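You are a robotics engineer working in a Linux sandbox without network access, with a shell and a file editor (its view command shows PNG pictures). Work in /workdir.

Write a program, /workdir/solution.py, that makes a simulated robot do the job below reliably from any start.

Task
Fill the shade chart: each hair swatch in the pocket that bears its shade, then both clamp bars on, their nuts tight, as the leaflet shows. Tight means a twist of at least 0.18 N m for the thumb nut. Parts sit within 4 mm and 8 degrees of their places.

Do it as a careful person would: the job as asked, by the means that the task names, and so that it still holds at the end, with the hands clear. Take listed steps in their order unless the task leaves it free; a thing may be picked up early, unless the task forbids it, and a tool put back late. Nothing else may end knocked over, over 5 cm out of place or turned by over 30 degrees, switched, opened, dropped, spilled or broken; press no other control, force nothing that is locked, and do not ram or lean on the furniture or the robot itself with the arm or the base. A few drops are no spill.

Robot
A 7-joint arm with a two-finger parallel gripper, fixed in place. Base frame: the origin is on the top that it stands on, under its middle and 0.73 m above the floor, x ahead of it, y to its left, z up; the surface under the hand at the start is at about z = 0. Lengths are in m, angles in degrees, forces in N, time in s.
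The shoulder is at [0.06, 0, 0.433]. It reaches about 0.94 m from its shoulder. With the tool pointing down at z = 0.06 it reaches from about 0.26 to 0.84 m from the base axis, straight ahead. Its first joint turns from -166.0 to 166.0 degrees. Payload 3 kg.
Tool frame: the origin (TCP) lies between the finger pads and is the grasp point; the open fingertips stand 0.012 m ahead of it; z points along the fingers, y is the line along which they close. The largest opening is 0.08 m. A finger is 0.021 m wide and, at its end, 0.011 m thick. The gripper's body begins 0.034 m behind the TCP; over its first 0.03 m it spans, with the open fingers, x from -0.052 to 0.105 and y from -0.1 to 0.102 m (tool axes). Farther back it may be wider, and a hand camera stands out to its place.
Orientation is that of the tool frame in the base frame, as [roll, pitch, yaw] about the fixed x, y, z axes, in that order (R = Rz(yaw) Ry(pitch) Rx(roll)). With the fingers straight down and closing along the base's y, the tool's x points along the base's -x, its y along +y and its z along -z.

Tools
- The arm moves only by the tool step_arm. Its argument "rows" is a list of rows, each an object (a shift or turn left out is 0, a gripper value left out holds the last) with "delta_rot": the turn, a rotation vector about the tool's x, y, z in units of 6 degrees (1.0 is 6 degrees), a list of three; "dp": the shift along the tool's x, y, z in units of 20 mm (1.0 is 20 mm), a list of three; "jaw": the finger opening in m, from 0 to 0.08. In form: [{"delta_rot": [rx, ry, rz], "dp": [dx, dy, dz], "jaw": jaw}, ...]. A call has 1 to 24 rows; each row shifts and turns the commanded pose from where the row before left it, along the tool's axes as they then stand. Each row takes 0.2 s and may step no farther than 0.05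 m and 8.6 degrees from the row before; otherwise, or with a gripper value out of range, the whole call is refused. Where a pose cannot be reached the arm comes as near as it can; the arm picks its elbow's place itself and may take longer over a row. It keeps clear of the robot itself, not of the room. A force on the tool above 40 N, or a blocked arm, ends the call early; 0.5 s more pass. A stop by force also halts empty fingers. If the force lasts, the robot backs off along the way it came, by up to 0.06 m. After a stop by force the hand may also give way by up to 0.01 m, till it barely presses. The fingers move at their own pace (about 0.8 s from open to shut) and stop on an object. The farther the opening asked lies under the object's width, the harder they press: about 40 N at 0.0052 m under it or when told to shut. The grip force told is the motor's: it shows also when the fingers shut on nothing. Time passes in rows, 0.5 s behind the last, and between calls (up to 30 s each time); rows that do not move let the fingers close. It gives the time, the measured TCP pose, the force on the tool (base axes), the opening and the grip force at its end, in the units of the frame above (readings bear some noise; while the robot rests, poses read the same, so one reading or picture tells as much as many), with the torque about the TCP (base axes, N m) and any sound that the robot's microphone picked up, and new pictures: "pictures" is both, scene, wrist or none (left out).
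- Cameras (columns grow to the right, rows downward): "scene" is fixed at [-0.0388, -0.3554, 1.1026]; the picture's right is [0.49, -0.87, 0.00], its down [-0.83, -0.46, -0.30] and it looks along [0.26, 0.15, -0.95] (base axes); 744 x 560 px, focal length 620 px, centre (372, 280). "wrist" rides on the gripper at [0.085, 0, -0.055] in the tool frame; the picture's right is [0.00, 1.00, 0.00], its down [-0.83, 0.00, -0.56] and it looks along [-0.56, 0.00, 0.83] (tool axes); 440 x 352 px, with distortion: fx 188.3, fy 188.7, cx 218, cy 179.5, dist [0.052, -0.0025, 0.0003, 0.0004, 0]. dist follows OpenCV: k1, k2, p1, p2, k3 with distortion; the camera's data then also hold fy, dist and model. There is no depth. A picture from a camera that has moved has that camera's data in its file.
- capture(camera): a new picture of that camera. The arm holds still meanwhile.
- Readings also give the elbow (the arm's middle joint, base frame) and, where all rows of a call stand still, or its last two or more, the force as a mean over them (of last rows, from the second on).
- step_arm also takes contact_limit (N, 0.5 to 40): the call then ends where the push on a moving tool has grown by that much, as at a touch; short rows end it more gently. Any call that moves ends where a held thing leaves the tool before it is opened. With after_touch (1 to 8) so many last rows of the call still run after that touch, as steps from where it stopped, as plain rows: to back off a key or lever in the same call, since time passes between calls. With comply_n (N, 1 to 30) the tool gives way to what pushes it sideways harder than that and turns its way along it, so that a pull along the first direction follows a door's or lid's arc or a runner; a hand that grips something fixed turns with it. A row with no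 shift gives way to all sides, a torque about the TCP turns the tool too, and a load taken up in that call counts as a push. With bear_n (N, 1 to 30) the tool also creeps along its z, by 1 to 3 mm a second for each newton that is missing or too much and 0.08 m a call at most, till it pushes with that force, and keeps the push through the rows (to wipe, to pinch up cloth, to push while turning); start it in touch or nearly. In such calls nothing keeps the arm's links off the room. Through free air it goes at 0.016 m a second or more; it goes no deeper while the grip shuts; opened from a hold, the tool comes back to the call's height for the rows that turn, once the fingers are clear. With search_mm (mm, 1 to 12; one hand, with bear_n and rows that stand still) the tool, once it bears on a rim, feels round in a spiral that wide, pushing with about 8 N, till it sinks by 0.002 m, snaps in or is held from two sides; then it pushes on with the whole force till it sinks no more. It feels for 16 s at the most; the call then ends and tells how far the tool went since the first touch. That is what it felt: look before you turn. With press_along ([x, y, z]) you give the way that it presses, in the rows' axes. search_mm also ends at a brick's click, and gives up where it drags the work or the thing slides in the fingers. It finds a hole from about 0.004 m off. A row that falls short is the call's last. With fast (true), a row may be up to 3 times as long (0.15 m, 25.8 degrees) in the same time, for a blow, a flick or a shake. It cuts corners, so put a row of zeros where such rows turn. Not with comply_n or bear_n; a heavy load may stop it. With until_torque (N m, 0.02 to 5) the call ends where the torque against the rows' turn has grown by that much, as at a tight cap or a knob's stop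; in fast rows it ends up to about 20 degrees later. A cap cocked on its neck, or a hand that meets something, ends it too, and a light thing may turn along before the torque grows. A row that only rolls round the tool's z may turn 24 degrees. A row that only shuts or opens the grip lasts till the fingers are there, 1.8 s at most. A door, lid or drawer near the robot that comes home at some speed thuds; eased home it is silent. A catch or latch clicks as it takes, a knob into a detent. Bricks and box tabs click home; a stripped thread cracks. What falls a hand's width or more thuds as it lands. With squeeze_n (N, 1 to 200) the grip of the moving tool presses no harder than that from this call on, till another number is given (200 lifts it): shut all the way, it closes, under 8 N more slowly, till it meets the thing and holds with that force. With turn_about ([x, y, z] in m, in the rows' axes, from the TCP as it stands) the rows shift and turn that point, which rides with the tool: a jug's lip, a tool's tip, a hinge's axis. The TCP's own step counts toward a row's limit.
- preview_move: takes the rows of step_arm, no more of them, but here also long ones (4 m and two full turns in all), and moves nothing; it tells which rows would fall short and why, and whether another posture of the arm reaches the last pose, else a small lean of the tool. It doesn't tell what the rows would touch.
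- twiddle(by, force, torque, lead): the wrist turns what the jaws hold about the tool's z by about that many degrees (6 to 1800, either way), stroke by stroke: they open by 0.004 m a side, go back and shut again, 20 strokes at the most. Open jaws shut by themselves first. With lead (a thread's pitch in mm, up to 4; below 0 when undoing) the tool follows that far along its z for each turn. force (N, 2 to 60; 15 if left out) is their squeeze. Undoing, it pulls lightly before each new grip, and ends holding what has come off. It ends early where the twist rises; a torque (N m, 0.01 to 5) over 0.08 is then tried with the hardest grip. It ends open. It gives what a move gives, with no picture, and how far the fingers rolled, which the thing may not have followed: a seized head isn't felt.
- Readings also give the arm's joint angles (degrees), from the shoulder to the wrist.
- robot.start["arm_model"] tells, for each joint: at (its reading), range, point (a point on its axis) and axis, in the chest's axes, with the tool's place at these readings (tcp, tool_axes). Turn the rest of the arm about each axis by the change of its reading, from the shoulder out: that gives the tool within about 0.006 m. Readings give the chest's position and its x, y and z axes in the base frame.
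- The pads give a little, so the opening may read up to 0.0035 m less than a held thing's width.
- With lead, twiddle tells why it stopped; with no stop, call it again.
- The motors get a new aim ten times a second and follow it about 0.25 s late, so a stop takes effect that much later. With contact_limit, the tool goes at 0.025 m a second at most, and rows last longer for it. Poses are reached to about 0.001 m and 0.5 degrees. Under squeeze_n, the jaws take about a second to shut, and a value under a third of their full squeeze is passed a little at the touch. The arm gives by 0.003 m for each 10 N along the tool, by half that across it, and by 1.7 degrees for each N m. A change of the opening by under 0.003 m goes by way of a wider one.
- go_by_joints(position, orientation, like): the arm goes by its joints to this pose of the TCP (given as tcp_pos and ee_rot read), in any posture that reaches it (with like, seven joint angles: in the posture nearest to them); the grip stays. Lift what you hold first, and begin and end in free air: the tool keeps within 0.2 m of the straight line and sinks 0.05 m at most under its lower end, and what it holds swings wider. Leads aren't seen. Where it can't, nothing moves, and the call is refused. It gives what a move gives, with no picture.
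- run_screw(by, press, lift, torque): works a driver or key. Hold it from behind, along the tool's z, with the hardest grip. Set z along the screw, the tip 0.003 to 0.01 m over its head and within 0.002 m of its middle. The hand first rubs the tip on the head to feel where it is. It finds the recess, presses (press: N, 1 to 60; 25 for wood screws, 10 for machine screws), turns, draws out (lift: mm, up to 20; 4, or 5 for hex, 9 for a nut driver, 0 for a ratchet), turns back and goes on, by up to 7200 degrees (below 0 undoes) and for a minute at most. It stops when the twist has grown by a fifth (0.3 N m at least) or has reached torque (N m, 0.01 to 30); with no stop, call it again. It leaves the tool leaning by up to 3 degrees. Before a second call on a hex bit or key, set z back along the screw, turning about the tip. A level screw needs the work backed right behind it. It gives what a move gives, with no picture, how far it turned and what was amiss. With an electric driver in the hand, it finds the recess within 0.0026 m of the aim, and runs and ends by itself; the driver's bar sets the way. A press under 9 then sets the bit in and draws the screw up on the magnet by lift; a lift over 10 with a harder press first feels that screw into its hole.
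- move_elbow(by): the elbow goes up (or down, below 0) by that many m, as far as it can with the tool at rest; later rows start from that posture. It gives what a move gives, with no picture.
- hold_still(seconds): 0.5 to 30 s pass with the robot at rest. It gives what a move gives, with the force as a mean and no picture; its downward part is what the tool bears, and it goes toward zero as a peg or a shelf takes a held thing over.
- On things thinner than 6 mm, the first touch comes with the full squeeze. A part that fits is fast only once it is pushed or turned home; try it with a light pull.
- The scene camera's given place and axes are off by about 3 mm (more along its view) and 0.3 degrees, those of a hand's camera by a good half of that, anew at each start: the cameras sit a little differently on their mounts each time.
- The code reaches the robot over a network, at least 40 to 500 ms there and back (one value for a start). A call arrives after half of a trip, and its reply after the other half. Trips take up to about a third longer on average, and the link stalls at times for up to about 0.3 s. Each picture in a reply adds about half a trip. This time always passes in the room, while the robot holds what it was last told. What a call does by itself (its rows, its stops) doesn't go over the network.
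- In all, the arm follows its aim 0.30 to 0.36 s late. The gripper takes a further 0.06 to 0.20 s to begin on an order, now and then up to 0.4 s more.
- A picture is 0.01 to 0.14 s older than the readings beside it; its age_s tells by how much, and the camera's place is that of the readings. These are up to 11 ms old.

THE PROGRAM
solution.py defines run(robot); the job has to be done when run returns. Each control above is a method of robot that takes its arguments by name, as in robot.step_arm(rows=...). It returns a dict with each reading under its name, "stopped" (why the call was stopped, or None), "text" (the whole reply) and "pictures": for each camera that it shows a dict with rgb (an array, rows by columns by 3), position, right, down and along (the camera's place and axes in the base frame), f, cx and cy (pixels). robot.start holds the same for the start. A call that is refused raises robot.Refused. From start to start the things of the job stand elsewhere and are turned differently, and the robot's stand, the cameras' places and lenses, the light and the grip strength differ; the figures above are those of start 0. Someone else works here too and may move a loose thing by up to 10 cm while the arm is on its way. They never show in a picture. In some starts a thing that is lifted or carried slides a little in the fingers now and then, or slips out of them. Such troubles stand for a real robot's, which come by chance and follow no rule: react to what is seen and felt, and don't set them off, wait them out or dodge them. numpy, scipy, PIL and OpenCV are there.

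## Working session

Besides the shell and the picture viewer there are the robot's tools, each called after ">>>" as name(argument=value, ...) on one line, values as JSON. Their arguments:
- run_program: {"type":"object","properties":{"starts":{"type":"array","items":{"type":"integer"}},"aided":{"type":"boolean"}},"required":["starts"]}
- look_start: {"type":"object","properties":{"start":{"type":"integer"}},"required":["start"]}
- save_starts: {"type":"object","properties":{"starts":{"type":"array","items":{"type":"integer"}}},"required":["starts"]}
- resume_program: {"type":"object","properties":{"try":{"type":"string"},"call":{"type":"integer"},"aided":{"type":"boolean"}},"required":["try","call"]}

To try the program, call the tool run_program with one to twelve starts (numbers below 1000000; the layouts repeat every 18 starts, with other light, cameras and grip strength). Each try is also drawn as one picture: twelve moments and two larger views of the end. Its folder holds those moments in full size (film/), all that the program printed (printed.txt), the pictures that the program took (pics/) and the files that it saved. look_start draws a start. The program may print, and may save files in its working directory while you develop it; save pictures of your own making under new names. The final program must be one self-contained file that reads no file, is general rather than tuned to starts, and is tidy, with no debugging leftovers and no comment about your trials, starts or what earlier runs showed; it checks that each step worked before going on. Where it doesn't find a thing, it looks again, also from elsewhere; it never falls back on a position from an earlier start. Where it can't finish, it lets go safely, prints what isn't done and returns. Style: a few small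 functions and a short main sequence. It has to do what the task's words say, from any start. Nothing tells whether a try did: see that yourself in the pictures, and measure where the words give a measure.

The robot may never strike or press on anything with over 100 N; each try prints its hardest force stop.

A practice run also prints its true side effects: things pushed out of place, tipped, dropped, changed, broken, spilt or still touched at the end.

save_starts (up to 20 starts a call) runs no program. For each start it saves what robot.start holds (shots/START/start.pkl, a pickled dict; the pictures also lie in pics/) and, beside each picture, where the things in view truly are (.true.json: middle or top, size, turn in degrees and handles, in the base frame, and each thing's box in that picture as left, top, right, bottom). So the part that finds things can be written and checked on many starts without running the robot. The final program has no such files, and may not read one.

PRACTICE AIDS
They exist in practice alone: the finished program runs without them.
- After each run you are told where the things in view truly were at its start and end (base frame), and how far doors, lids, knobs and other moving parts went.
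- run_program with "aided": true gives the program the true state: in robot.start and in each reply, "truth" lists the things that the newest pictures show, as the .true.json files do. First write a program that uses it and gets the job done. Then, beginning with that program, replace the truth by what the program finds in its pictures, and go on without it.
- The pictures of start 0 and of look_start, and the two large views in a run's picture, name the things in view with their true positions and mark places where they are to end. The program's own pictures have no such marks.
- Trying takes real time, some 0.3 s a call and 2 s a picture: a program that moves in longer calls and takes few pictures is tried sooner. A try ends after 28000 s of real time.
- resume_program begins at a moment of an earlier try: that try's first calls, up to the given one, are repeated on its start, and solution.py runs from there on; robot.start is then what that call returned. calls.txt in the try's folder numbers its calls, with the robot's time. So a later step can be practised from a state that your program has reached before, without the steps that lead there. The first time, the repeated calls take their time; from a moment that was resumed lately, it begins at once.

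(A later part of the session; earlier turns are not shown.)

>>> run_program(starts=[18,28,19,20,21,22,23,24,34,7], aided=true)

```text
start 18: the program ran to its end; ended at 2211 s after 1090 calls; force stops 0; side effects: none; picture: runs/022_start18/film.png
truly, at the start (base frame, m): black hair swatch middle [0.376, 0.142, 0.009], turned -85.0 degrees; brown hair swatch middle [0.427, -0.365, 0.009], turned -110.0 degrees; gold hair swatch middle [0.24, 0.251, 0.009], turned -122.0 degrees; cream hair swatch middle [0.117, -0.306, 0.009], turned -91.0 degrees; grey hair swatch middle [0.285, -0.54, 0.009], turned -79.0 degrees; orange hair swatch middle [0.4, 0.227, 0.009], turned -93.0 degrees; red hair swatch middle [0.064, -0.451, 0.009], turned -108.0 degrees; pink hair swatch middle [0.184, 0.129, 0.009], turned -81.0 degrees; purple hair swatch middle [0.253, -0.359, 0.009], turned -81.0 degrees; blue hair swatch middle [0.437, 0.305, 0.009], turned -97.0 degrees; teal hair swatch middle [0.136, 0.31, 0.009], turned -77.0 degrees; green hair swatch middle [0.2, -0.418, 0.009], turned -119.0 degrees; clamp bar middle [0.35, 0.107, 0.006], turned -3.0 degrees; clamp bar middle [0.279, -0.31, 0.006], turned -10.0 degrees; thumb nut middle [0.5, 0.17, 0.009], turned -96.0 degrees; thumb nut middle [0.353, -0.465, 0.009], turned -70.0 degrees
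truly, at the end (base frame, m): black hair swatch middle [0.354, 0.014, 0.019], turned -101.0 degrees; brown hair swatch middle [0.347, -0.022, 0.019], turned -103.0 degrees; gold hair swatch middle [0.338, -0.068, 0.024], turned -89.0 degrees; cream hair swatch middle [0.323, -0.042, 0.019], turned -88.0 degrees; grey hair swatch middle [0.319, -0.174, 0.019], turned -98.0 degrees; orange hair swatch middle [0.312, -0.21, 0.019], turned -100.0 degrees; red hair swatch middle [0.064, -0.451, 0.009], turned -108.0 degrees; pink hair swatch middle [0.184, 0.129, 0.009], turned -81.0 degrees; purple hair swatch middle [0.253, -0.359, 0.009], turned -81.0 degrees; blue hair swatch middle [0.437, 0.305, 0.009], turned -97.0 degrees; teal hair swatch middle [0.136, 0.31, 0.009], turned -77.0 degrees; green hair swatch middle [0.2, -0.418, 0.009], turned -119.0 degrees; clamp bar middle [0.35, 0.107, 0.006], turned -3.0 degrees; clamp bar middle [0.103, -0.398, 0.006], turned -54.0 degrees; thumb nut middle [0.5, 0.17, 0.009], turned -96.0 degrees; thumb nut middle [0.353, -0.465, 0.009], turned -70.0 degrees
swatch 3: it has slipped out of the fingers
swatch 4: it has slipped out of the fingers
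swatch 4: it does not lie where it was seen
swatch 4: the fingers closed to 0 mm
swatch 4: it does not lie where it was seen
swatch 4: the fingers closed to 0 mm
swatch 4: it does not lie where it was seen
swatch 4: there is no room for the fingers where it has fallen
swatch 4: it does not lie where it was seen
swatch 4: there is no room for the fingers where it has fallen
swatch 4: there is no room to get there
swatch 4: there is no room for the fingers where it has fallen
swatch 4: it does not lie where it was seen
swatch 4: there is no room for the fingers where it has fallen
swatch 4: it does not lie where it was seen
Not done, because swatch 4 could not be fitted. Not fitted: swatch 4, swatch 7, swatch 8, swatch 9, swatch 10, swatch 11, swatch 12, far bar, near bar, far nut, near nut. Nuts not tight: 2.

start 28: the program ran to its end; ended at 2697 s after 1352 calls; force stops 0; side effects: none; picture: runs/022_start28/film.png
truly, at the start (base frame, m): black hair swatch middle [0.458, 0.123, 0.009], turned -106.0 degrees; brown hair swatch middle [0.318, -0.363, 0.009], turned -94.0 degrees; gold hair swatch middle [0.207, 0.181, 0.009], turned -103.0 degrees; cream hair swatch middle [0.093, -0.331, 0.009], turned -69.0 degrees; grey hair swatch middle [0.293, -0.517, 0.009], turned -122.0 degrees; orange hair swatch middle [0.478, 0.246, 0.009], turned -92.0 degrees; red hair swatch middle [0.16, -0.484, 0.009], turned -97.0 degrees; pink hair swatch middle [0.311, 0.193, 0.009], turned -121.0 degrees; purple hair swatch middle [0.231, -0.331, 0.009], turned -115.0 degrees; blue hair swatch middle [0.411, 0.289, 0.009], turned -98.0 degrees; green hair swatch middle [0.177, -0.414, 0.009], turned -92.0 degrees; clamp bar middle [0.358,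 0.119, 0.006], turned -10.0 degrees; clamp bar middle [0.28, -0.31, 0.006], turned -10.0 degrees; thumb nut middle [0.517, 0.16, 0.009], turned -107.0 degrees; thumb nut middle [0.396, -0.426, 0.009], turned -97.0 degrees; leaflet middle [0.593, -0.145, 0.133], turned -100.0 degrees
truly, at the end (base frame, m): brown hair swatch middle [0.4, 0.166, 0.013], turned -6.0 degrees; cream hair swatch middle [0.326, -0.135, 0.019], turned -101.0 degrees; grey hair swatch middle [0.319, -0.173, 0.019], turned -99.0 degrees; orange hair swatch middle [0.312, -0.21, 0.019], turned -100.0 degrees; red hair swatch middle [0.16, -0.484, 0.009], turned -97.0 degrees; pink hair swatch middle [0.311, 0.193, 0.009], turned -121.0 degrees; purple hair swatch middle [0.231, -0.331, 0.009], turned -115.0 degrees; green hair swatch middle [0.177, -0.414, 0.009], turned -92.0 degrees; clamp bar middle [0.358, 0.119, 0.006], turned -10.0 degrees; clamp bar middle [0.28, -0.31, 0.006], turned -10.0 degrees; thumb nut middle [0.396, -0.426, 0.009], turned -97.0 degrees
swatch 1: it has slipped out of the fingers
swatch 2: it did not go in
swatch 4: it has slipped out of the fingers
swatch 1: it is not to be seen
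swatch 1: the fingers closed to 0 mm
swatch 2: it did not go in
swatch 1: it is not to be seen
swatch 2: it did not go in
swatch 1: it is not to be seen
swatch 1: the fingers closed to 0 mm
swatch 2: the fingers closed to 0 mm
swatch 1: it is not to be seen
swatch 2: it does not lie where it was seen
swatch 1: it is not to be seen
swatch 1: the fingers closed to 0 mm
swatch 2: the fingers closed to 0 mm
swatch 1: it is not to be seen
swatch 2: it does not sit right
swatch 1: it is not to be seen
Not done, because swatch 1 could not be fitted. Not fitted: swatch 1, swatch 2, swatch 7, swatch 8, swatch 9, swatch 10, swatch 11, swatch 12, far bar, near bar, far nut, near nut. Nuts not tight: 2.

start 19: the program ran to its end; ended at 3322 s after 1509 calls; force stops 1, the hardest at 40 N; side effects: none; picture: runs/022_start19/film.png
truly, at the start (base frame, m): black hair swatch middle [0.364, 0.127, 0.009], turned -112.0 degrees; brown hair swatch middle [0.339, -0.362, 0.009], turned -85.0 degrees; gold hair swatch middle [0.185, 0.27, 0.009], turned -109.0 degrees; cream hair swatch middle [0.233, -0.333, 0.009], turned -123.0 degrees; grey hair swatch middle [0.332, -0.536, 0.009], turned -101.0 degrees; orange hair swatch middle [0.4, 0.227, 0.009], turned -93.0 degrees; pink hair swatch middle [0.243, 0.14, 0.009], turned -105.0 degrees; purple hair swatch middle [0.375, -0.464, 0.009], turned -111.0 degrees; blue hair swatch middle [0.528, 0.26, 0.009], turned -109.0 degrees; teal hair swatch middle [0.341, 0.34, 0.009], turned -120.0 degrees; green hair swatch middle [0.211, -0.46, 0.009], turned -64.0 degrees; clamp bar middle [0.356, 0.102, 0.006], turned -8.0 degrees; clamp bar middle [0.279, -0.31, 0.006], turned -10.0 degrees; thumb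 nut middle [0.479, 0.176, 0.009], turned -74.0 degrees; thumb nut middle [0.446, -0.427, 0.009], turned -112.0 degrees
truly, at the end (base frame, m): black hair swatch middle [0.353, 0.014, 0.019], turned -101.0 degrees; brown hair swatch middle [0.347, -0.023, 0.019], turned -100.0 degrees; pink hair swatch middle [0.243, 0.14, 0.009], turned -105.0 degrees; purple hair swatch middle [0.375, -0.464, 0.009], turned -111.0 degrees; blue hair swatch middle [0.528, 0.26, 0.009], turned -109.0 degrees; teal hair swatch middle [0.341, 0.34, 0.009], turned -120.0 degrees; clamp bar middle [0.356, 0.102, 0.006], turned -8.0 degrees; thumb nut middle [0.479, 0.176, 0.009], turned -74.0 degrees; thumb nut middle [0.446, -0.427, 0.009], turned -112.0 degrees
swatch 3: it has slipped out of the fingers
swatch 4: it has slipped out of the fingers
swatch 5: it is not to be seen
swatch 3: it is not to be seen
swatch 3: the fingers met something on the way down
swatch 5: it is not to be seen
swatch 5: there is no room for the fingers where it has fallen
swatch 5: there is no room for the fingers where it has fallen
swatch 5: there is no room for the fingers where it has fallen
swatch 5: there is no room for the fingers where it has fallen
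swatch 5: it is not to be seen
swatch 5: there is no room to get there
swatch 5: there is no room for the fingers where it has fallen
swatch 5: it does not lie where it was seen
swatch 5: there is no room to get there
swatch 5: there is no room for the fingers where it has fallen
swatch 5: there is no room for the fingers where it has fallen
swatch 5: there is no room for the fingers where it has fallen
swatch 5: the fingers closed to 0 mm
swatch 5: it does not lie where it was seen
swatch 5: there is no room to get there
Not done, because swatch 5 could not be fitted. Not fitted: swatch 5, swatch 7, swatch 8, swatch 9, swatch 10, swatch 11, swatch 12, far bar, near bar, far nut, near nut. Nuts not tight: 2.

start 20: the program ran to its end; ended at 2527 s after 1254 calls; force stops 0; side effects: none; picture: runs/022_start20/film.png
truly, at the start (base frame, m): black hair swatch middle [0.403, 0.076, 0.009], turned -104.0 degrees; brown hair swatch middle [0.321, -0.286, 0.009], turned -116.0 degrees; gold hair swatch middle [0.298, 0.25, 0.009], turned -102.0 degrees; cream hair swatch middle [0.116, -0.363, 0.009], turned -97.0 degrees; grey hair swatch middle [0.352, -0.5, 0.009], turned -79.0 degrees; orange hair swatch middle [0.395, 0.203, 0.009], turned -97.0 degrees; red hair swatch middle [0.141, -0.465, 0.009], turned -106.0 degrees; pink hair swatch middle [0.304, 0.184, 0.009], turned -136.0 degrees; purple hair swatch middle [0.265, -0.361, 0.009], turned -126.0 degrees; blue hair swatch middle [0.504, 0.302, 0.009], turned -85.0 degrees; teal hair swatch middle [0.16, 0.256, 0.009], turned -110.0 degrees; green hair swatch middle [0.177, -0.414, 0.009], turned -92.0 degrees; clamp bar middle [0.358, 0.119, 0.006], turned -10.0 degrees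; clamp bar middle [0.279, -0.31, 0.006], turned -10.0 degrees; thumb nut middle [0.504, 0.186, 0.009], turned -104.0 degrees; thumb nut middle [0.429, -0.444, 0.009], turned -102.0 degrees
truly, at the end (base frame, m): black hair swatch middle [0.19, -0.11, 0.017], turned -158.0 degrees; brown hair swatch middle [0.346, -0.024, 0.019], turned -98.0 degrees; gold hair swatch middle [0.34, -0.06, 0.019], turned -101.0 degrees; cream hair swatch middle [0.326, -0.135, 0.019], turned -100.0 degrees; grey hair swatch middle [0.319, -0.173, 0.019], turned -99.0 degrees; orange hair swatch middle [0.312, -0.211, 0.019], turned -98.0 degrees; red hair swatch middle [0.141, -0.465, 0.009], turned -106.0 degrees; pink hair swatch middle [0.304, 0.184, 0.009], turned -136.0 degrees; purple hair swatch middle [0.265, -0.361, 0.009], turned -126.0 degrees; blue hair swatch middle [0.504, 0.302, 0.009], turned -85.0 degrees; teal hair swatch middle [0.16, 0.256, 0.009], turned -110.0 degrees; green hair swatch middle [0.177, -0.414, 0.009], turned -92.0 degrees; clamp bar middle [0.358, 0.119, 0.006], turned -10.0 degrees; clamp bar middle [0.279, -0.31, 0.006], turned -10.0 degrees; thumb nut middle [0.504, 0.186, 0.009], turned -104.0 degrees; thumb nut middle [0.429, -0.444, 0.009], turned -102.0 degrees
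swatch 1: it has slipped out of the fingers
swatch 2: there is no room to get there
swatch 1: it is not to be seen
swatch 1: the hand gets to no place to look from
swatch 2: there is no room to get there
swatch 2: it is nowhere to be seen
swatch 1: it is not to be seen
swatch 1: the hand gets to no place to look from
swatch 2: there is no room to get there
swatch 1: it is not to be seen
swatch 1: the hand gets to no place to look from
swatch 2: it has slipped out of the fingers
swatch 1: it is not to be seen
swatch 1: the hand gets to no place to look from
swatch 1: there is no room to get there
swatch 1: the hand gets to no place to look from
swatch 1: there is no room to get there
swatch 1: the hand gets to no place to look from
swatch 1: there is no room to get there
Not done, because swatch 1 could not be fitted. Not fitted: swatch 1, swatch 7, swatch 8, swatch 9, swatch 10, swatch 11, swatch 12, far bar, near bar, far nut, near nut. Nuts not tight: 2.

start 21: the program ran to its end; ended at 3489 s after 1702 calls; force stops 0; side effects: none; picture: runs/022_start21/film.png
truly, at the start (base frame, m): black hair swatch middle [0.452, 0.093, 0.009], turned -98.0 degrees; brown hair swatch middle [0.386, -0.397, 0.009], turned -84.0 degrees; cream hair swatch middle [0.088, -0.269, 0.009], turned -70.0 degrees; grey hair swatch middle [0.253, -0.521, 0.009], turned -65.0 degrees; orange hair swatch middle [0.47, 0.225, 0.009], turned -109.0 degrees; red hair swatch middle [0.086, -0.425, 0.009], turned -87.0 degrees; purple hair swatch middle [0.194, -0.33, 0.009], turned -137.0 degrees; blue hair swatch middle [0.431, 0.333, 0.009], turned -87.0 degrees; green hair swatch middle [0.189, -0.42, 0.009], turned -98.0 degrees; clamp bar middle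 [0.263, 0.125, 0.006], turned -1.0 degrees; clamp bar middle [0.279, -0.31, 0.006], turned -10.0 degrees; thumb nut middle [0.495, 0.147, 0.009], turned -71.0 degrees; thumb nut middle [0.483, -0.413, 0.009], turned -112.0 degrees; leaflet middle [0.593, -0.145, 0.133], turned -100.0 degrees
truly, at the end (base frame, m): black hair swatch middle [0.353, 0.014, 0.019], turned -100.0 degrees; brown hair swatch middle [0.347, -0.023, 0.019], turned -101.0 degrees; gold hair swatch middle [0.394, 0.165, 0.009], turned -95.0 degrees; cream hair swatch middle [0.34, -0.061, 0.019], turned -100.0 degrees; grey hair swatch middle [0.32, -0.172, 0.019], turned -100.0 degrees; orange hair swatch middle [0.312, -0.21, 0.019], turned -100.0 degrees; red hair swatch middle [0.25, 0.033, 0.019], turned -100.0 degrees; pink hair swatch middle [0.243, -0.005, 0.019], turned -98.0 degrees; purple hair swatch middle [0.236, -0.041, 0.019], turned -101.0 degrees; blue hair swatch middle [0.222, -0.116, 0.019], turned -101.0 degrees; teal hair swatch middle [0.216, -0.154, 0.019], turned -100.0 degrees; green hair swatch middle [0.209, -0.191, 0.019], turned -99.0 degrees; clamp bar middle [0.263, 0.125, 0.006], turned -1.0 degrees; clamp bar middle [0.28, -0.309, 0.006], turned -11.0 degrees; thumb nut middle [0.495, 0.147, 0.009], turned -71.0 degrees; thumb nut middle [0.483, -0.413, 0.009], turned -112.0 degrees
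swatch 3: it has slipped out of the fingers
swatch 4: it does not lie where it was seen
swatch 5: it does not sit right
swatch 3: it is not to be seen
swatch 5: there is no room to get there
swatch 8: it is not to be seen
swatch 9: it has slipped out of the fingers
swatch 12: it has slipped out of the fingers
swatch 3: the arm did not get there: stopped in row 6: the arm was blocked (forearm on something outside); the commanded pose is now the measured one
swatch 4: it is not to be seen
swatch 4: there is no room for the fingers where it has fallen
swatch 3: the arm did not get there: stopped in row 20: the arm was blocked (forearm on something outside); the commanded pose is now the measured one
swatch 4: it is not to be seen
swatch 4: there is no room for the fingers where it has fallen
swatch 3: it did not go in
swatch 4: it is not to be seen
swatch 4: there is no room for the fingers where it has fallen
swatch 3: it did not go in
swatch 4: it is not to be seen
swatch 3: it did not go in
swatch 4: it is not to be seen
swatch 4: there is no room for the fingers where it has fallen
swatch 3: it did not go in
Not done, because swatch 3 could not be fitted. Not fitted: swatch 3, swatch 4, far bar, near bar, far nut, near nut. Nuts not tight: 2.

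start 22: the program ran to its end; ended at 4293 s after 2314 calls; force stops 0; side effects: none; picture: runs/022_start22/film.png
truly, at the start (base frame, m): black hair swatch middle [0.432, 0.143, 0.009], turned -117.0 degrees; brown hair swatch middle [0.328, -0.355, 0.009], turned -77.0 degrees; gold hair swatch middle [0.179, 0.251, 0.009], turned -91.0 degrees; cream hair swatch middle [0.128, -0.262, 0.009], turned -83.0 degrees; grey hair swatch middle [0.331, -0.538, 0.009], turned -69.0 degrees; orange hair swatch middle [0.489, 0.168, 0.009], turned -118.0 degrees; red hair swatch middle [0.235, -0.508, 0.009], turned -93.0 degrees; pink hair swatch middle [0.308, 0.148, 0.009], turned -100.0 degrees; purple hair swatch middle [0.286, -0.446, 0.009], turned -101.0 degrees; blue hair swatch middle [0.409, 0.248, 0.009], turned -134.0 degrees; teal hair swatch middle [0.305, 0.342, 0.009], turned -102.0 degrees; green hair swatch middle [0.17, -0.411, 0.009], turned -57.0 degrees; clamp bar middle [0.307, 0.111, 0.006], turned -18.0 degrees; clamp bar middle [0.279, -0.31, 0.006], turned -10.0 degrees; thumb nut middle [0.484, 0.096, 0.009], turned -139.0 degrees; thumb nut middle [0.423, -0.403, 0.009], turned -113.0 degrees
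truly, at the end (base frame, m): black hair swatch middle [0.353, 0.014, 0.019], turned -101.0 degrees; brown hair swatch middle [0.346, -0.022, 0.019], turned -101.0 degrees; gold hair swatch middle [0.34, -0.061, 0.019], turned -100.0 degrees; cream hair swatch middle [0.326, -0.136, 0.019], turned -99.0 degrees; grey hair swatch middle [0.319, -0.171, 0.019], turned -102.0 degrees; orange hair swatch middle [0.312, -0.21, 0.019], turned -101.0 degrees; red hair swatch middle [0.25, 0.034, 0.019], turned -102.0 degrees; pink hair swatch middle [0.243, -0.005, 0.019], turned -100.0 degrees; purple hair swatch middle [0.237, -0.041, 0.019], turned -100.0 degrees; blue hair swatch middle [0.222, -0.118, 0.019], turned -98.0 degrees; teal hair swatch middle [0.216, -0.154, 0.019], turned -99.0 degrees; green hair swatch middle [0.209, -0.191, 0.019], turned -100.0 degrees; clamp bar middle [0.257, -0.084, 0.035], turned -100.0 degrees; clamp bar middle [0.359, -0.103, 0.035], turned -100.0 degrees; thumb nut middle [0.36, -0.103, 0.05], turned 11.0 degrees; thumb nut middle [0.274, -0.175, 0.024], turned 166.0 degrees
swatch 1: the fingers closed to 0 mm
swatch 2: it has slipped out of the fingers
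swatch 3: it has slipped out of the fingers
swatch 3: the fingers met something on the way down
swatch 7: it has slipped out of the fingers
swatch 10: it has slipped out of the fingers
swatch 12: it has slipped out of the fingers
swatch 12: there is no room for the fingers where it has fallen
far bar: it has slipped out of the fingers
near bar: it has slipped out of the fingers
far nut: it has slipped out of the fingers
near nut: it has slipped out of the fingers
near nut: there is no room to get there
near nut: it has slipped out of the fingers
near nut: the arm did not get there: stopped in row 8: the arm was blocked (hand on something outside); the commanded pose is now the measured one
near nut: it has slipped out of the fingers
near nut: it has slipped out of the fingers
near nut: there is no room to get there
near nut: it has slipped out of the fingers
near nut: there is no room to get there
near nut: there is no room to get there
near nut: it has slipped out of the fingers
near nut: the arm did not get there: stopped in row 8: the arm was blocked (hand on something outside); the commanded pose is now the measured one
near nut: it has slipped out of the fingers
near nut: it has slipped out of the fingers
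near nut: the arm did not get there: stopped in row 8: the arm was blocked (hand on something outside); the commanded pose is now the measured one
Not done, because near nut could not be fitted. Not fitted: near nut. Nuts not tight: 1.

start 23: the program ran to its end; ended at 4466 s after 2222 calls; force stops 0; side effects: none; picture: runs/022_start23/film.png
truly, at the start (base frame, m): black hair swatch middle [0.43, 0.132, 0.009], turned -114.0 degrees; brown hair swatch middle [0.326, -0.375, 0.009], turned -104.0 degrees; gold hair swatch middle [0.252, 0.259, 0.009], turned -110.0 degrees; cream hair swatch middle [0.158, -0.325, 0.009], turned -91.0 degrees; grey hair swatch middle [0.282, -0.512, 0.009], turned -128.0 degrees; orange hair swatch middle [0.391, 0.228, 0.009], turned -99.0 degrees; red hair swatch middle [0.049, -0.448, 0.009], turned -90.0 degrees; pink hair swatch middle [0.306, 0.159, 0.009], turned -114.0 degrees; purple hair swatch middle [0.377, -0.468, 0.009], turned -122.0 degrees; blue hair swatch middle [0.481, 0.255, 0.009], turned -102.0 degrees; teal hair swatch middle [0.187, 0.332, 0.009], turned -88.0 degrees; green hair swatch middle [0.191, -0.432, 0.009], turned -111.0 degrees; clamp bar middle [0.358, 0.119, 0.006], turned -10.0 degrees; clamp bar middle [0.279, -0.31, 0.006], turned -10.0 degrees; thumb nut middle [0.534, 0.142, 0.009], turned -100.0 degrees; thumb nut middle [0.438, -0.435, 0.009], turned -112.0 degrees
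truly, at the end (base frame, m): black hair swatch middle [0.353, 0.015, 0.019], turned -101.0 degrees; brown hair swatch middle [0.346, -0.022, 0.019], turned -102.0 degrees; gold hair swatch middle [0.339, -0.061, 0.019], turned -99.0 degrees; cream hair swatch middle [0.326, -0.136, 0.019], turned -99.0 degrees; grey hair swatch middle [0.319, -0.174, 0.019], turned -98.0 degrees; orange hair swatch middle [0.245, -0.038, 0.023], turned -166.0 degrees; red hair swatch middle [0.049, -0.448, 0.009], turned -90.0 degrees; pink hair swatch middle [0.306, 0.159, 0.009], turned -114.0 degrees; purple hair swatch middle [0.377, -0.468, 0.009], turned -122.0 degrees; blue hair swatch middle [0.481, 0.255, 0.009], turned -102.0 degrees; teal hair swatch middle [0.187, 0.332, 0.009], turned -88.0 degrees; green hair swatch middle [0.191, -0.432, 0.009], turned -111.0 degrees; clamp bar middle [0.358, 0.119, 0.006], turned -10.0 degrees; clamp bar middle [0.279, -0.31, 0.006], turned -10.0 degrees; thumb nut middle [0.534, 0.142, 0.009], turned -100.0 degrees; thumb nut middle [0.438, -0.435, 0.009], turned -112.0 degrees
swatch 3: it does not sit right
swatch 6: it has slipped out of the fingers
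swatch 6: there is no room for the fingers where it has fallen
swatch 6: there is no room for the fingers where it has fallen
swatch 6: there is no room for the fingers where it has fallen
swatch 6: there is no room for the fingers where it has fallen
swatch 6: it is not to be seen
swatch 6: there is no room for the fingers where it has fallen
swatch 6: there is no room for the fingers where it has fallen
swatch 6: there is no room for the fingers where it has fallen
swatch 6: there is no room for the fingers where it has fallen
swatch 6: it is not to be seen
swatch 6: there is no room for the fingers where it has fallen
swatch 6: there is no room for the fingers where it has fallen
swatch 6: there is no room for the fingers where it has fallen
swatch 6: there is no room for the fingers where it has fallen
swatch 6: it is not to be seen
swatch 6: there is no room for the fingers where it has fallen
swatch 6: there is no room for the fingers where it has fallen
swatch 6: there is no room for the fingers where it has fallen
swatch 6: there is no room for the fingers where it has fallen
swatch 6: it is not to be seen
swatch 6: there is no room for the fingers where it has fallen
swatch 6: there is no room for the fingers where it has fallen
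swatch 6: there is no room for the fingers where it has fallen
swatch 6: there is no room for the fingers where it has fallen
swatch 6: it is not to be seen
swatch 6: there is no room for the fingers where it has fallen
swatch 6: there is no room for the fingers where it has fallen
swatch 6: there is no room for the fingers where it has fallen
swatch 6: there is no room for the fingers where it has fallen
swatch 6: it is not to be seen
swatch 6: there is no room for the fingers where it has fallen
swatch 6: there is no room for the fingers where it has fallen
swatch 6: there is no room for the fingers where it has fallen
swatch 6: there is no room for the fingers where it has fallen
swatch 6: it is not to be seen
Not done, because swatch 6 could not be fitted. Not fitted: swatch 6, swatch 7, swatch 8, swatch 9, swatch 10, swatch 11, swatch 12, far bar, near bar, far nut, near nut. Nuts not tight: 2.

start 24: the program ran to its end; ended at 5003 s after 2438 calls; force stops 0; side effects: none; picture: runs/022_start24/film.png
truly, at the start (base frame, m): black hair swatch middle [0.48, 0.224, 0.009], turned -125.0 degrees; brown hair swatch middle [0.292, -0.278, 0.009], turned -126.0 degrees; cream hair swatch middle [0.151, -0.249, 0.009], turned -133.0 degrees; grey hair swatch middle [0.407, -0.438, 0.009], turned -102.0 degrees; orange hair swatch middle [0.397, 0.269, 0.009], turned -89.0 degrees; red hair swatch middle [0.2, -0.446, 0.009], turned -133.0 degrees; pink hair swatch middle [0.282, 0.258, 0.009], turned -86.0 degrees; purple hair swatch middle [0.259, -0.394, 0.009], turned -87.0 degrees; blue hair swatch middle [0.486, 0.304, 0.009], turned -117.0 degrees; teal hair swatch middle [0.155, 0.369, 0.009], turned -98.0 degrees; green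 hair swatch middle [0.034, -0.305, 0.009], turned -57.0 degrees; clamp bar middle [0.349, 0.181, 0.006], turned -2.0 degrees; clamp bar middle [0.28, -0.239, 0.006], turned -10.0 degrees; thumb nut middle [0.554, 0.259, 0.009], turned -77.0 degrees; thumb nut middle [0.371, -0.347, 0.009], turned -67.0 degrees
truly, at the end (base frame, m): black hair swatch middle [0.354, 0.085, 0.019], turned -101.0 degrees; brown hair swatch middle [0.346, 0.046, 0.019], turned -98.0 degrees; gold hair swatch middle [0.34, 0.01, 0.019], turned -99.0 degrees; cream hair swatch middle [0.326, -0.064, 0.019], turned -101.0 degrees; grey hair swatch middle [0.319, -0.103, 0.019], turned -99.0 degrees; orange hair swatch middle [0.242, 0.032, 0.017], turned 2.0 degrees; red hair swatch middle [0.2, -0.446, 0.009], turned -133.0 degrees; pink hair swatch middle [0.282, 0.258, 0.009], turned -86.0 degrees; purple hair swatch middle [0.259, -0.394, 0.009], turned -87.0 degrees; blue hair swatch middle [0.486, 0.304, 0.009], turned -117.0 degrees; teal hair swatch middle [0.155, 0.369, 0.009], turned -98.0 degrees; green hair swatch middle [0.034, -0.305, 0.009], turned -57.0 degrees; clamp bar middle [0.349, 0.181, 0.006], turned -2.0 degrees; clamp bar middle [0.28, -0.239, 0.006], turned -10.0 degrees; thumb nut middle [0.554, 0.259, 0.009], turned -77.0 degrees; thumb nut middle [0.371, -0.347, 0.009], turned -67.0 degrees
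swatch 5: it has slipped out of the fingers
swatch 6: it has slipped out of the fingers
swatch 6: there is no room for the fingers where it has fallen
swatch 6: there is no room for the fingers where it has fallen
swatch 6: there is no room for the fingers where it has fallen
swatch 6: there is no room for the fingers where it has fallen
swatch 5: there is no room to get there
swatch 6: it is not to be seen
swatch 6: there is no room for the fingers where it has fallen
swatch 6: there is no room for the fingers where it has fallen
swatch 6: there is no room for the fingers where it has fallen
swatch 6: there is no room for the fingers where it has fallen
swatch 6: it is not to be seen
swatch 6: there is no room for the fingers where it has fallen
swatch 6: there is no room for the fingers where it has fallen
swatch 6: there is no room for the fingers where it has fallen
swatch 6: there is no room for the fingers where it has fallen
swatch 6: it is not to be seen
swatch 6: there is no room for the fingers where it has fallen
swatch 6: there is no room for the fingers where it has fallen
swatch 6: there is no room for the fingers where it has fallen
swatch 6: there is no room for the fingers where it has fallen
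swatch 6: it is not to be seen
swatch 6: there is no room for the fingers where it has fallen
swatch 6: there is no room for the fingers where it has fallen
swatch 6: there is no room for the fingers where it has fallen
swatch 6: there is no room for the fingers where it has fallen
swatch 6: it is not to be seen
swatch 6: there is no room for the fingers where it has fallen
swatch 6: there is no room for the fingers where it has fallen
swatch 6: there is no room for the fingers where it has fallen
swatch 6: there is no room for the fingers where it has fallen
swatch 6: it is not to be seen
swatch 6: there is no room for the fingers where it has fallen
swatch 6: there is no room for the fingers where it has fallen
swatch 6: there is no room for the fingers where it has fallen
swatch 6: there is no room for the fingers where it has fallen
swatch 6: it is not to be seen
Not done, because swatch 6 could not be fitted. Not fitted: swatch 6, swatch 7, swatch 8, swatch 9, swatch 10, swatch 11, swatch 12, far bar, near bar, far nut, near nut. Nuts not tight: 2.

start 34: the program ran to its end; ended at 2097 s after 848 calls; force stops 0; side effects: none; picture: runs/022_start34/film.png
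truly, at the start (base frame, m): black hair swatch middle [0.237, 0.416, 0.009], turned -49.0 degrees; brown hair swatch middle [0.498, -0.018, 0.009], turned -84.0 degrees; gold hair swatch middle [-0.08, 0.296, 0.009], turned -60.0 degrees; cream hair swatch middle [0.308, -0.164, 0.009], turned -26.0 degrees; grey hair swatch middle [0.608, -0.144, 0.009], turned -33.0 degrees; orange hair swatch middle [0.099, 0.421, 0.009], turned -47.0 degrees; red hair swatch middle [0.429, -0.267, 0.009], turned -82.0 degrees; pink hair swatch middle [0.032, 0.293, 0.009], turned -64.0 degrees; purple hair swatch middle [0.526, -0.106, 0.009], turned -56.0 degrees; blue hair swatch middle [0.093, 0.532, 0.009], turned -66.0 degrees; teal hair swatch middle [-0.026, 0.44, 0.009], turned -27.0 degrees; green hair swatch middle [0.4, -0.197, 0.009], turned -80.0 degrees; clamp bar middle [0.169, 0.337, 0.006], turned 35.0 degrees; clamp bar middle [0.417, -0.021, 0.006], turned 35.0 degrees; thumb nut middle [0.215, 0.487, 0.009], turned -76.0 degrees; thumb nut middle [0.59, -0.022, 0.009], turned -18.0 degrees
truly, at the end (base frame, m): black hair swatch middle [0.294, 0.418, 0.007], turned 165.0 degrees; brown hair swatch middle [0.261, 0.229, 0.019], turned -56.0 degrees; gold hair swatch middle [0.284, 0.196, 0.019], turned -53.0 degrees; pink hair swatch middle [0.102, 0.31, 0.009], turned -72.0 degrees; blue hair swatch middle [0.093, 0.532, 0.009], turned -66.0 degrees; teal hair swatch middle [-0.011, 0.442, 0.009], turned 9.0 degrees; clamp bar middle [0.078, 0.376, 0.006], turned 27.0 degrees; thumb nut middle [0.215, 0.487, 0.009], turned -76.0 degrees
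swatch 1: it has slipped out of the fingers
swatch 4: it has slipped out of the fingers
swatch 1: the fingers met something on the way down
swatch 1: the hand gets to no place to look from
swatch 1: it cannot be brought to lie ready
swatch 1: the fingers closed to 0 mm
swatch 1: the hand gets to no place to look from
swatch 1: it has slipped out of the fingers
swatch 1: it cannot be brought to lie ready
swatch 1: the hand gets to no place to look from
swatch 1: it cannot be brought to lie ready
swatch 1: it cannot be brought to lie ready
Not done, because swatch 1 could not be fitted. Not fitted: swatch 1, swatch 7, swatch 8, swatch 9, swatch 10, swatch 11, swatch 12, far bar, near bar, far nut, near nut. Nuts not tight: 2.

start 7: the program ran to its end; ended at 2338 s after 1201 calls; force stops 0; side effects: none; picture: runs/022_start7/film.png
truly, at the start (base frame, m): black hair swatch middle [0.39, 0.161, 0.009], turned -83.0 degrees; brown hair swatch middle [0.32, -0.359, 0.009], turned -106.0 degrees; cream hair swatch middle [0.144, -0.244, 0.009], turned -104.0 degrees; grey hair swatch middle [0.264, -0.536, 0.009], turned -83.0 degrees; orange hair swatch middle [0.456, 0.241, 0.009], turned -119.0 degrees; red hair swatch middle [0.113, -0.463, 0.009], turned -122.0 degrees; pink hair swatch middle [0.219, 0.189, 0.009], turned -118.0 degrees; purple hair swatch middle [0.282, -0.42, 0.009], turned -120.0 degrees; blue hair swatch middle [0.423, 0.327, 0.009], turned -72.0 degrees; teal hair swatch middle [0.237, 0.303, 0.009], turned -127.0 degrees; green hair swatch middle [0.089, -0.365, 0.009], turned -58.0 degrees; clamp bar middle [0.351, 0.107, 0.006], turned -7.0 degrees; clamp bar middle [0.279, -0.31, 0.006], turned -10.0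 degrees; thumb nut middle [0.521, 0.144, 0.009], turned -96.0 degrees; thumb nut middle [0.388, -0.454, 0.009], turned -135.0 degrees
truly, at the end (base frame, m): black hair swatch middle [0.353, 0.014, 0.019], turned -101.0 degrees; brown hair swatch middle [0.243, -0.028, 0.023], turned -49.0 degrees; gold hair swatch middle [0.339, -0.061, 0.019], turned -100.0 degrees; cream hair swatch middle [0.326, -0.136, 0.019], turned -100.0 degrees; grey hair swatch middle [0.319, -0.173, 0.019], turned -99.0 degrees; orange hair swatch middle [0.312, -0.21, 0.019], turned -99.0 degrees; red hair swatch middle [0.113, -0.463, 0.009], turned -122.0 degrees; purple hair swatch middle [0.282, -0.42, 0.009], turned -120.0 degrees; teal hair swatch middle [0.237, 0.303, 0.009], turned -127.0 degrees; green hair swatch middle [0.089, -0.365, 0.009], turned -58.0 degrees; clamp bar middle [0.351, 0.107, 0.006], turned -7.0 degrees; clamp bar middle [0.279, -0.31, 0.006], turned -10.0 degrees; thumb nut middle [0.521, 0.144, 0.009], turned -96.0 degrees; thumb nut middle [0.388, -0.454, 0.009], turned -135.0 degrees
swatch 2: it has slipped out of the fingers
swatch 2: there is no room to get there
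swatch 2: the hand gets to no place to look from
swatch 2: the hand gets to no place to look from
swatch 2: the hand gets to no place to look from
swatch 2: the hand gets to no place to look from
swatch 2: it is not to be seen
swatch 2: the hand gets to no place to look from
swatch 2: there is no room to get there
swatch 2: the hand gets to no place to look from
swatch 2: there is no room to get there
swatch 2: it is nowhere to be seen
swatch 2: there is no room to get there
swatch 2: it is nowhere to be seen
swatch 2: there is no room to get there
swatch 2: it is nowhere to be seen
swatch 2: there is no room to get there
Not done, because swatch 2 could not be fitted. Not fitted: swatch 2, swatch 7, swatch 8, swatch 9, swatch 10, swatch 11, swatch 12, far bar, near bar, far nut, near nut. Nuts not tight: 2.
```

```bash
cd /workdir/dev; cat > ev.sh <<'EOF'
# usage: ev.sh run [n]
grep -E "DROP|RECOVER|stray|fetch|SETBACK|UNWIND|gripped|Trace|Error" ../runs/$1/log.txt | awk '/DROP|SETBACK/{p=1} p&&!/gripped/{print;g=/fetch/} /gripped/&&g{print;g=0}' | sed 's/np.float64//g; s/array//g; s/ hair swatch//g; s/  */ /g' | cut -c1-150 | head -${2:-30}
EOF
for s in 18 23 24 7; do echo == $s; sh ev.sh 022_start$s 22; done
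```

```text
== 18
[ 91 189.1] SETBACK swatch 3 it has slipped out of the fingers
[ 91 189.1] RECOVER swatch 3 1
[ 103 208.7] RECOVERED swatch 3 (0, ('gold', ([-0.2, -0.7]), (-1.0)))
[ 115 236.3] DROP swatch 4 [ 32.33 55.71 101.24]
[ 115 236.3] SETBACK swatch 4 it has slipped out of the fingers
[ 115 236.3] RECOVER swatch 4 1
[ 135 256.4] UNWIND [ 35.9 2.8 44.1 132. -1.8 71.1 1.5] [(79.8210405124736), -8, 0, 152, 0, 36, 0]
[ 172 326.2] RECOVERED swatch 4 (1, ('black', ([209.5, 80.4]), (-21.2)))
[ 224 457.8] SETBACK swatch 4 it does not lie where it was seen
[ 224 457.8] RECOVER swatch 4 2
[ 244 477.7] UNWIND [ 34.8 3.4 45.6 132.1 -2.4 70.7 2.4] [(80.10842819822146), -8, 0, 152, 0, 36, 0]
[ 295 593.3] stray swatch 4 0.5837 [292.14 -83.25 47.36] -103.8916 ('cream', ([-65.2, -28.6]), (-116.9))
[ 303 612.3] stray swatch 4 0.5362 [332.75 -34.19 46.55] 27.5286 ('cream', ([-14.6, 10.1]), (14.5))
[ 303 612.3] fetch 108 [-35. 0. 23.64] [-12.74 0.24 0.04 40.27 -14.94]
[ 309 626.4] gripped 0.0
[ 310 628.9] SETBACK in recover swatch 4 the fingers closed to 0 mm
[ 333 655.2] UNWIND [ 7.1 6.5 73.6 132.4 -6. 70.8 5.3] [(80.03966212292592), -8, 0, 152, 0, 36, 0]
[ 370 727.3] RECOVERED swatch 4 (1, ('black', ([212.3, 79.1]), (-21.9)))
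[ 370 727.3] SETBACK swatch 4 it does not lie where it was seen
[ 370 727.3] RECOVER swatch 4 3
[ 404 799.4] UNWIND [ 47.6 -19.1 27.9 153.8 8. 68.7 -7.7] [(74.90532644179501), -8, 0, 152, 0, 36, 0]
[ 443 889.9] stray swatch 4 0.613 [351.68 -45.91 17.93] -6.9893 ('cream', ([-1.2, 0.4]), (0.0))
== 23
[ 89 180.7] SETBACK swatch 3 it does not sit right
[ 89 180.7] RECOVER swatch 3 1
[ 105 211.5] RECOVERED swatch 3 (2, ('gold', ([0.2, 0.7]), (0.3)))
[ 161 319.8] DROP swatch 6 [-40.05 22.96 91.3 ]
[ 161 319.8] SETBACK swatch 6 it has slipped out of the fingers
[ 161 319.8] RECOVER swatch 6 1
[ 181 337.8] UNWIND [ 33.6 4.6 47.1 131.2 -3. 71.1 2.9] [(80.3906859101616), -8, 0, 152, 0, 36, 0]
[ 233 448.3] stray swatch 6 0.3598 [252.73 -63.53 18.14] -76.6172 ('orange', ([-1.4, 1.3]), (-0.6))
[ 235 459.9] stray swatch 6 0.4559 [249.61 -63.37 10.87] -80.2507 ('orange', ([-2.3, -1.7]), (-4.3))
[ 235 459.9] SETBACK in recover swatch 6 there is no room for the fingers where it has fallen
[ 255 481.5] UNWIND [ 30.3 3.6 50.1 132.3 -2.6 70.3 2. ] [(80.12015599478131), -8, 0, 152, 0, 36, 0]
[ 306 587.8] stray swatch 6 0.413 [251.51 -64.69 18.47] -78.844 ('orange', ([-0.5, -0.1]), (-2.8))
[ 308 598.1] stray swatch 6 0.5249 [251.09 -65.39 17.7 ] -79.8817 ('orange', ([ 0. , -0.7]), (-3.9))
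[ 308 598.1] SETBACK in recover swatch 6 there is no room for the fingers where it has fallen
[ 328 620.0] UNWIND [ 24.4 4.6 55.8 131.8 -3.8 70.8 3. ] [(79.74509456540042), -8, 0, 152, 0, 36, 0]
[ 377 730.0] stray swatch 6 0.3932 [253.9 -63.77 15.78] -75.0796 ('orange', ([-0.8, 2.4]), (0.9))
[ 379 741.9] stray swatch 6 0.4826 [251.81 -65.05 20.29] -79.6302 ('orange', ([-0.1, 0.1]), (-3.6))
[ 379 741.9] SETBACK in recover swatch 6 there is no room for the fingers where it has fallen
[ 399 765.2] UNWIND [ 31.9 3.5 48.7 132.2 -2.6 70.5 2.5] [(80.29511939675213), -8, 0, 152, 0, 36, 0]
[ 450 877.0] stray swatch 6 0.3846 [251.3 -64.74 15.59] -79.413 ('orange', ([-0.5, -0.4]), (-3.4))
[ 452 888.5] stray swatch 6 0.491 [251.55 -65.48 20.28] -79.9876 ('orange', ([ 0.2, -0.3]), (-4.0))
[ 452 888.5] SETBACK in recover swatch 6 there is no room for the fingers where it has fallen
== 24
[ 116 228.2] DROP swatch 5 [ 43.73 -80.04 95.41]
[ 116 228.2] SETBACK swatch 5 it has slipped out of the fingers
[ 116 228.2] RECOVER swatch 5 1
[ 136 246.4] UNWIND [ 31.6 3.8 48.9 131.9 -2.7 70.6 2.6] [(80.1773458042341), -8, 0, 152, 0, 36, 0]
[ 173 312.0] RECOVERED swatch 5 (2, ('purple', ([390.4, -30.7]), (88.5)))
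[ 185 350.0] DROP swatch 6 [-37.08 35.39 98.59]
[ 185 350.0] SETBACK swatch 6 it has slipped out of the fingers
[ 185 350.0] RECOVER swatch 6 1
[ 218 395.6] UNWIND [ 57.2 -18.4 18. 154.4 5.1 68.1 -4.9] [(74.81046209185844), -8, 0, 152, 0, 36, 0]
[ 258 486.4] stray swatch 6 0.7394 [241.51 4.18 9.76] -89.1808 ('orange', ([-55.8, 1.5]), (178.8))
[ 260 497.9] stray swatch 6 0.8067 [241.59 3.91 10.23] -90.0838 ('orange', ([-56.1, 1.4]), (177.9))
[ 260 497.9] SETBACK in recover swatch 6 there is no room for the fingers where it has fallen
[ 293 546.4] UNWIND [ 37.6 -21.7 38.3 154.1 12.3 69.1 -10.7] [(75.05503830275939), -8, 0, 152, 0, 36, 0]
[ 334 633.6] stray swatch 6 0.7929 [241.75 4.14 9.79] -88.4158 ('orange', ([-55.8, 1.2]), (179.6))
[ 336 644.2] stray swatch 6 0.8383 [243.31 4.52 12.92] -86.1612 ('orange', ([-55.5, -0.3]), (-178.2))
[ 336 644.2] SETBACK in recover swatch 6 there is no room for the fingers where it has fallen
[ 369 694.0] UNWIND [ 55.8 -18.5 19.6 154.5 5.8 68. -5.1] [(75.05622260643277), -8, 0, 152, 0, 36, 0]
[ 409 788.2] stray swatch 6 0.7561 [241.76 4.28 9.42] -88.4502 ('orange', ([-55.7, 1.2]), (179.5))
[ 411 800.5] stray swatch 6 0.8079 [245.04 2.8 17.44] -84.4675 ('orange', ([-57.3, -2. ]), (-176.5))
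[ 411 800.5] SETBACK in recover swatch 6 there is no room for the fingers where it has fallen
[ 444 849.8] UNWIND [ 47.1 -19.5 28.5 154. 8.7 68.5 -7.3] [(75.12748236671621), -8, 0, 152, 0, 36, 0]
[ 484 937.9] stray swatch 6 0.7873 [241.71 4.16 9.57] -88.5457 ('orange', ([-55.8, 1.3]), (179.5))
== 7
[ 52 102.0] DROP swatch 2 [-46.26 82.4 87.1 ]
[ 52 102.0] SETBACK swatch 2 it has slipped out of the fingers
[ 52 102.0] RECOVER swatch 2 1
[ 72 122.2] UNWIND [ 37.8 3.5 42.4 131.9 -2.3 70.6 1.9] [(79.8365250015894), -8, 0, 152, 0, 36, 0]
[ 109 194.3] RECOVERED swatch 2 (2, ('orange', ([356.8, 18.3]), (-97.6)))
[ 198 382.7] UNWIND [-29. 26.8 -5.2 145.3 -14.4 27.8 -11.7] [(-36.62439976336287), -8, 0, 152, 0, 36, 0]
[ 207 397.4] SETBACK swatch 2 there is no room to get there
[ 207 397.4] RECOVER swatch 2 2
[ 227 426.8] UNWIND [ 28.6 3.4 51.8 132.5 -2.2 70.3 2.1] [(80.29210342509272), -8, 0, 152, 0, 36, 0]
[ 278 542.3] stray swatch 2 0.4625 [269.22 -8.54 17.36] 30.9061 ('brown', ([ 4.6, -2.5]), (-10.1))
[ 278 542.3] SETBACK in recover swatch 2 the hand gets to no place to look from
[ 298 566.3] UNWIND [ 11. 7.8 69.7 131.9 -6.7 70.8 5.6] [(79.99123107657994), -8, 0, 152, 0, 36, 0]
[ 349 679.1] stray swatch 2 0.4767 [270.76 -10.12 24.86] 28.5997 ('brown', ([ 4.7, -4.7]), (-12.4))
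[ 349 679.1] SETBACK in recover swatch 2 the hand gets to no place to look from
[ 369 704.3] UNWIND [ 17.2 5.4 63.2 132.1 -4.4 70.6 4.3] [(79.98332116652597), -8, 0, 152, 0, 36, 0]
[ 420 828.1] stray swatch 2 0.4745 [270.06 -9.21 17.65] 29.8512 ('brown', ([ 4.7, -3.6]), (-11.1))
[ 420 828.1] SETBACK in recover swatch 2 the hand gets to no place to look from
[ 440 853.3] UNWIND [ 10.9 7.3 70. 131.9 -6.2 71. 5.9] [(80.33123166721441), -8, 0, 152, 0, 36, 0]
[ 491 972.3] stray swatch 2 0.4817 [260.93 -7.88 6.24] 39.9478 ('brown', ([-1.3, 3.4]), (-1.1))
[ 491 972.3] SETBACK in recover swatch 2 the hand gets to no place to look from
[ 491 972.3] RECOVERED swatch 2 None
[ 491 972.3] SETBACK swatch 2 it is not to be seen
```

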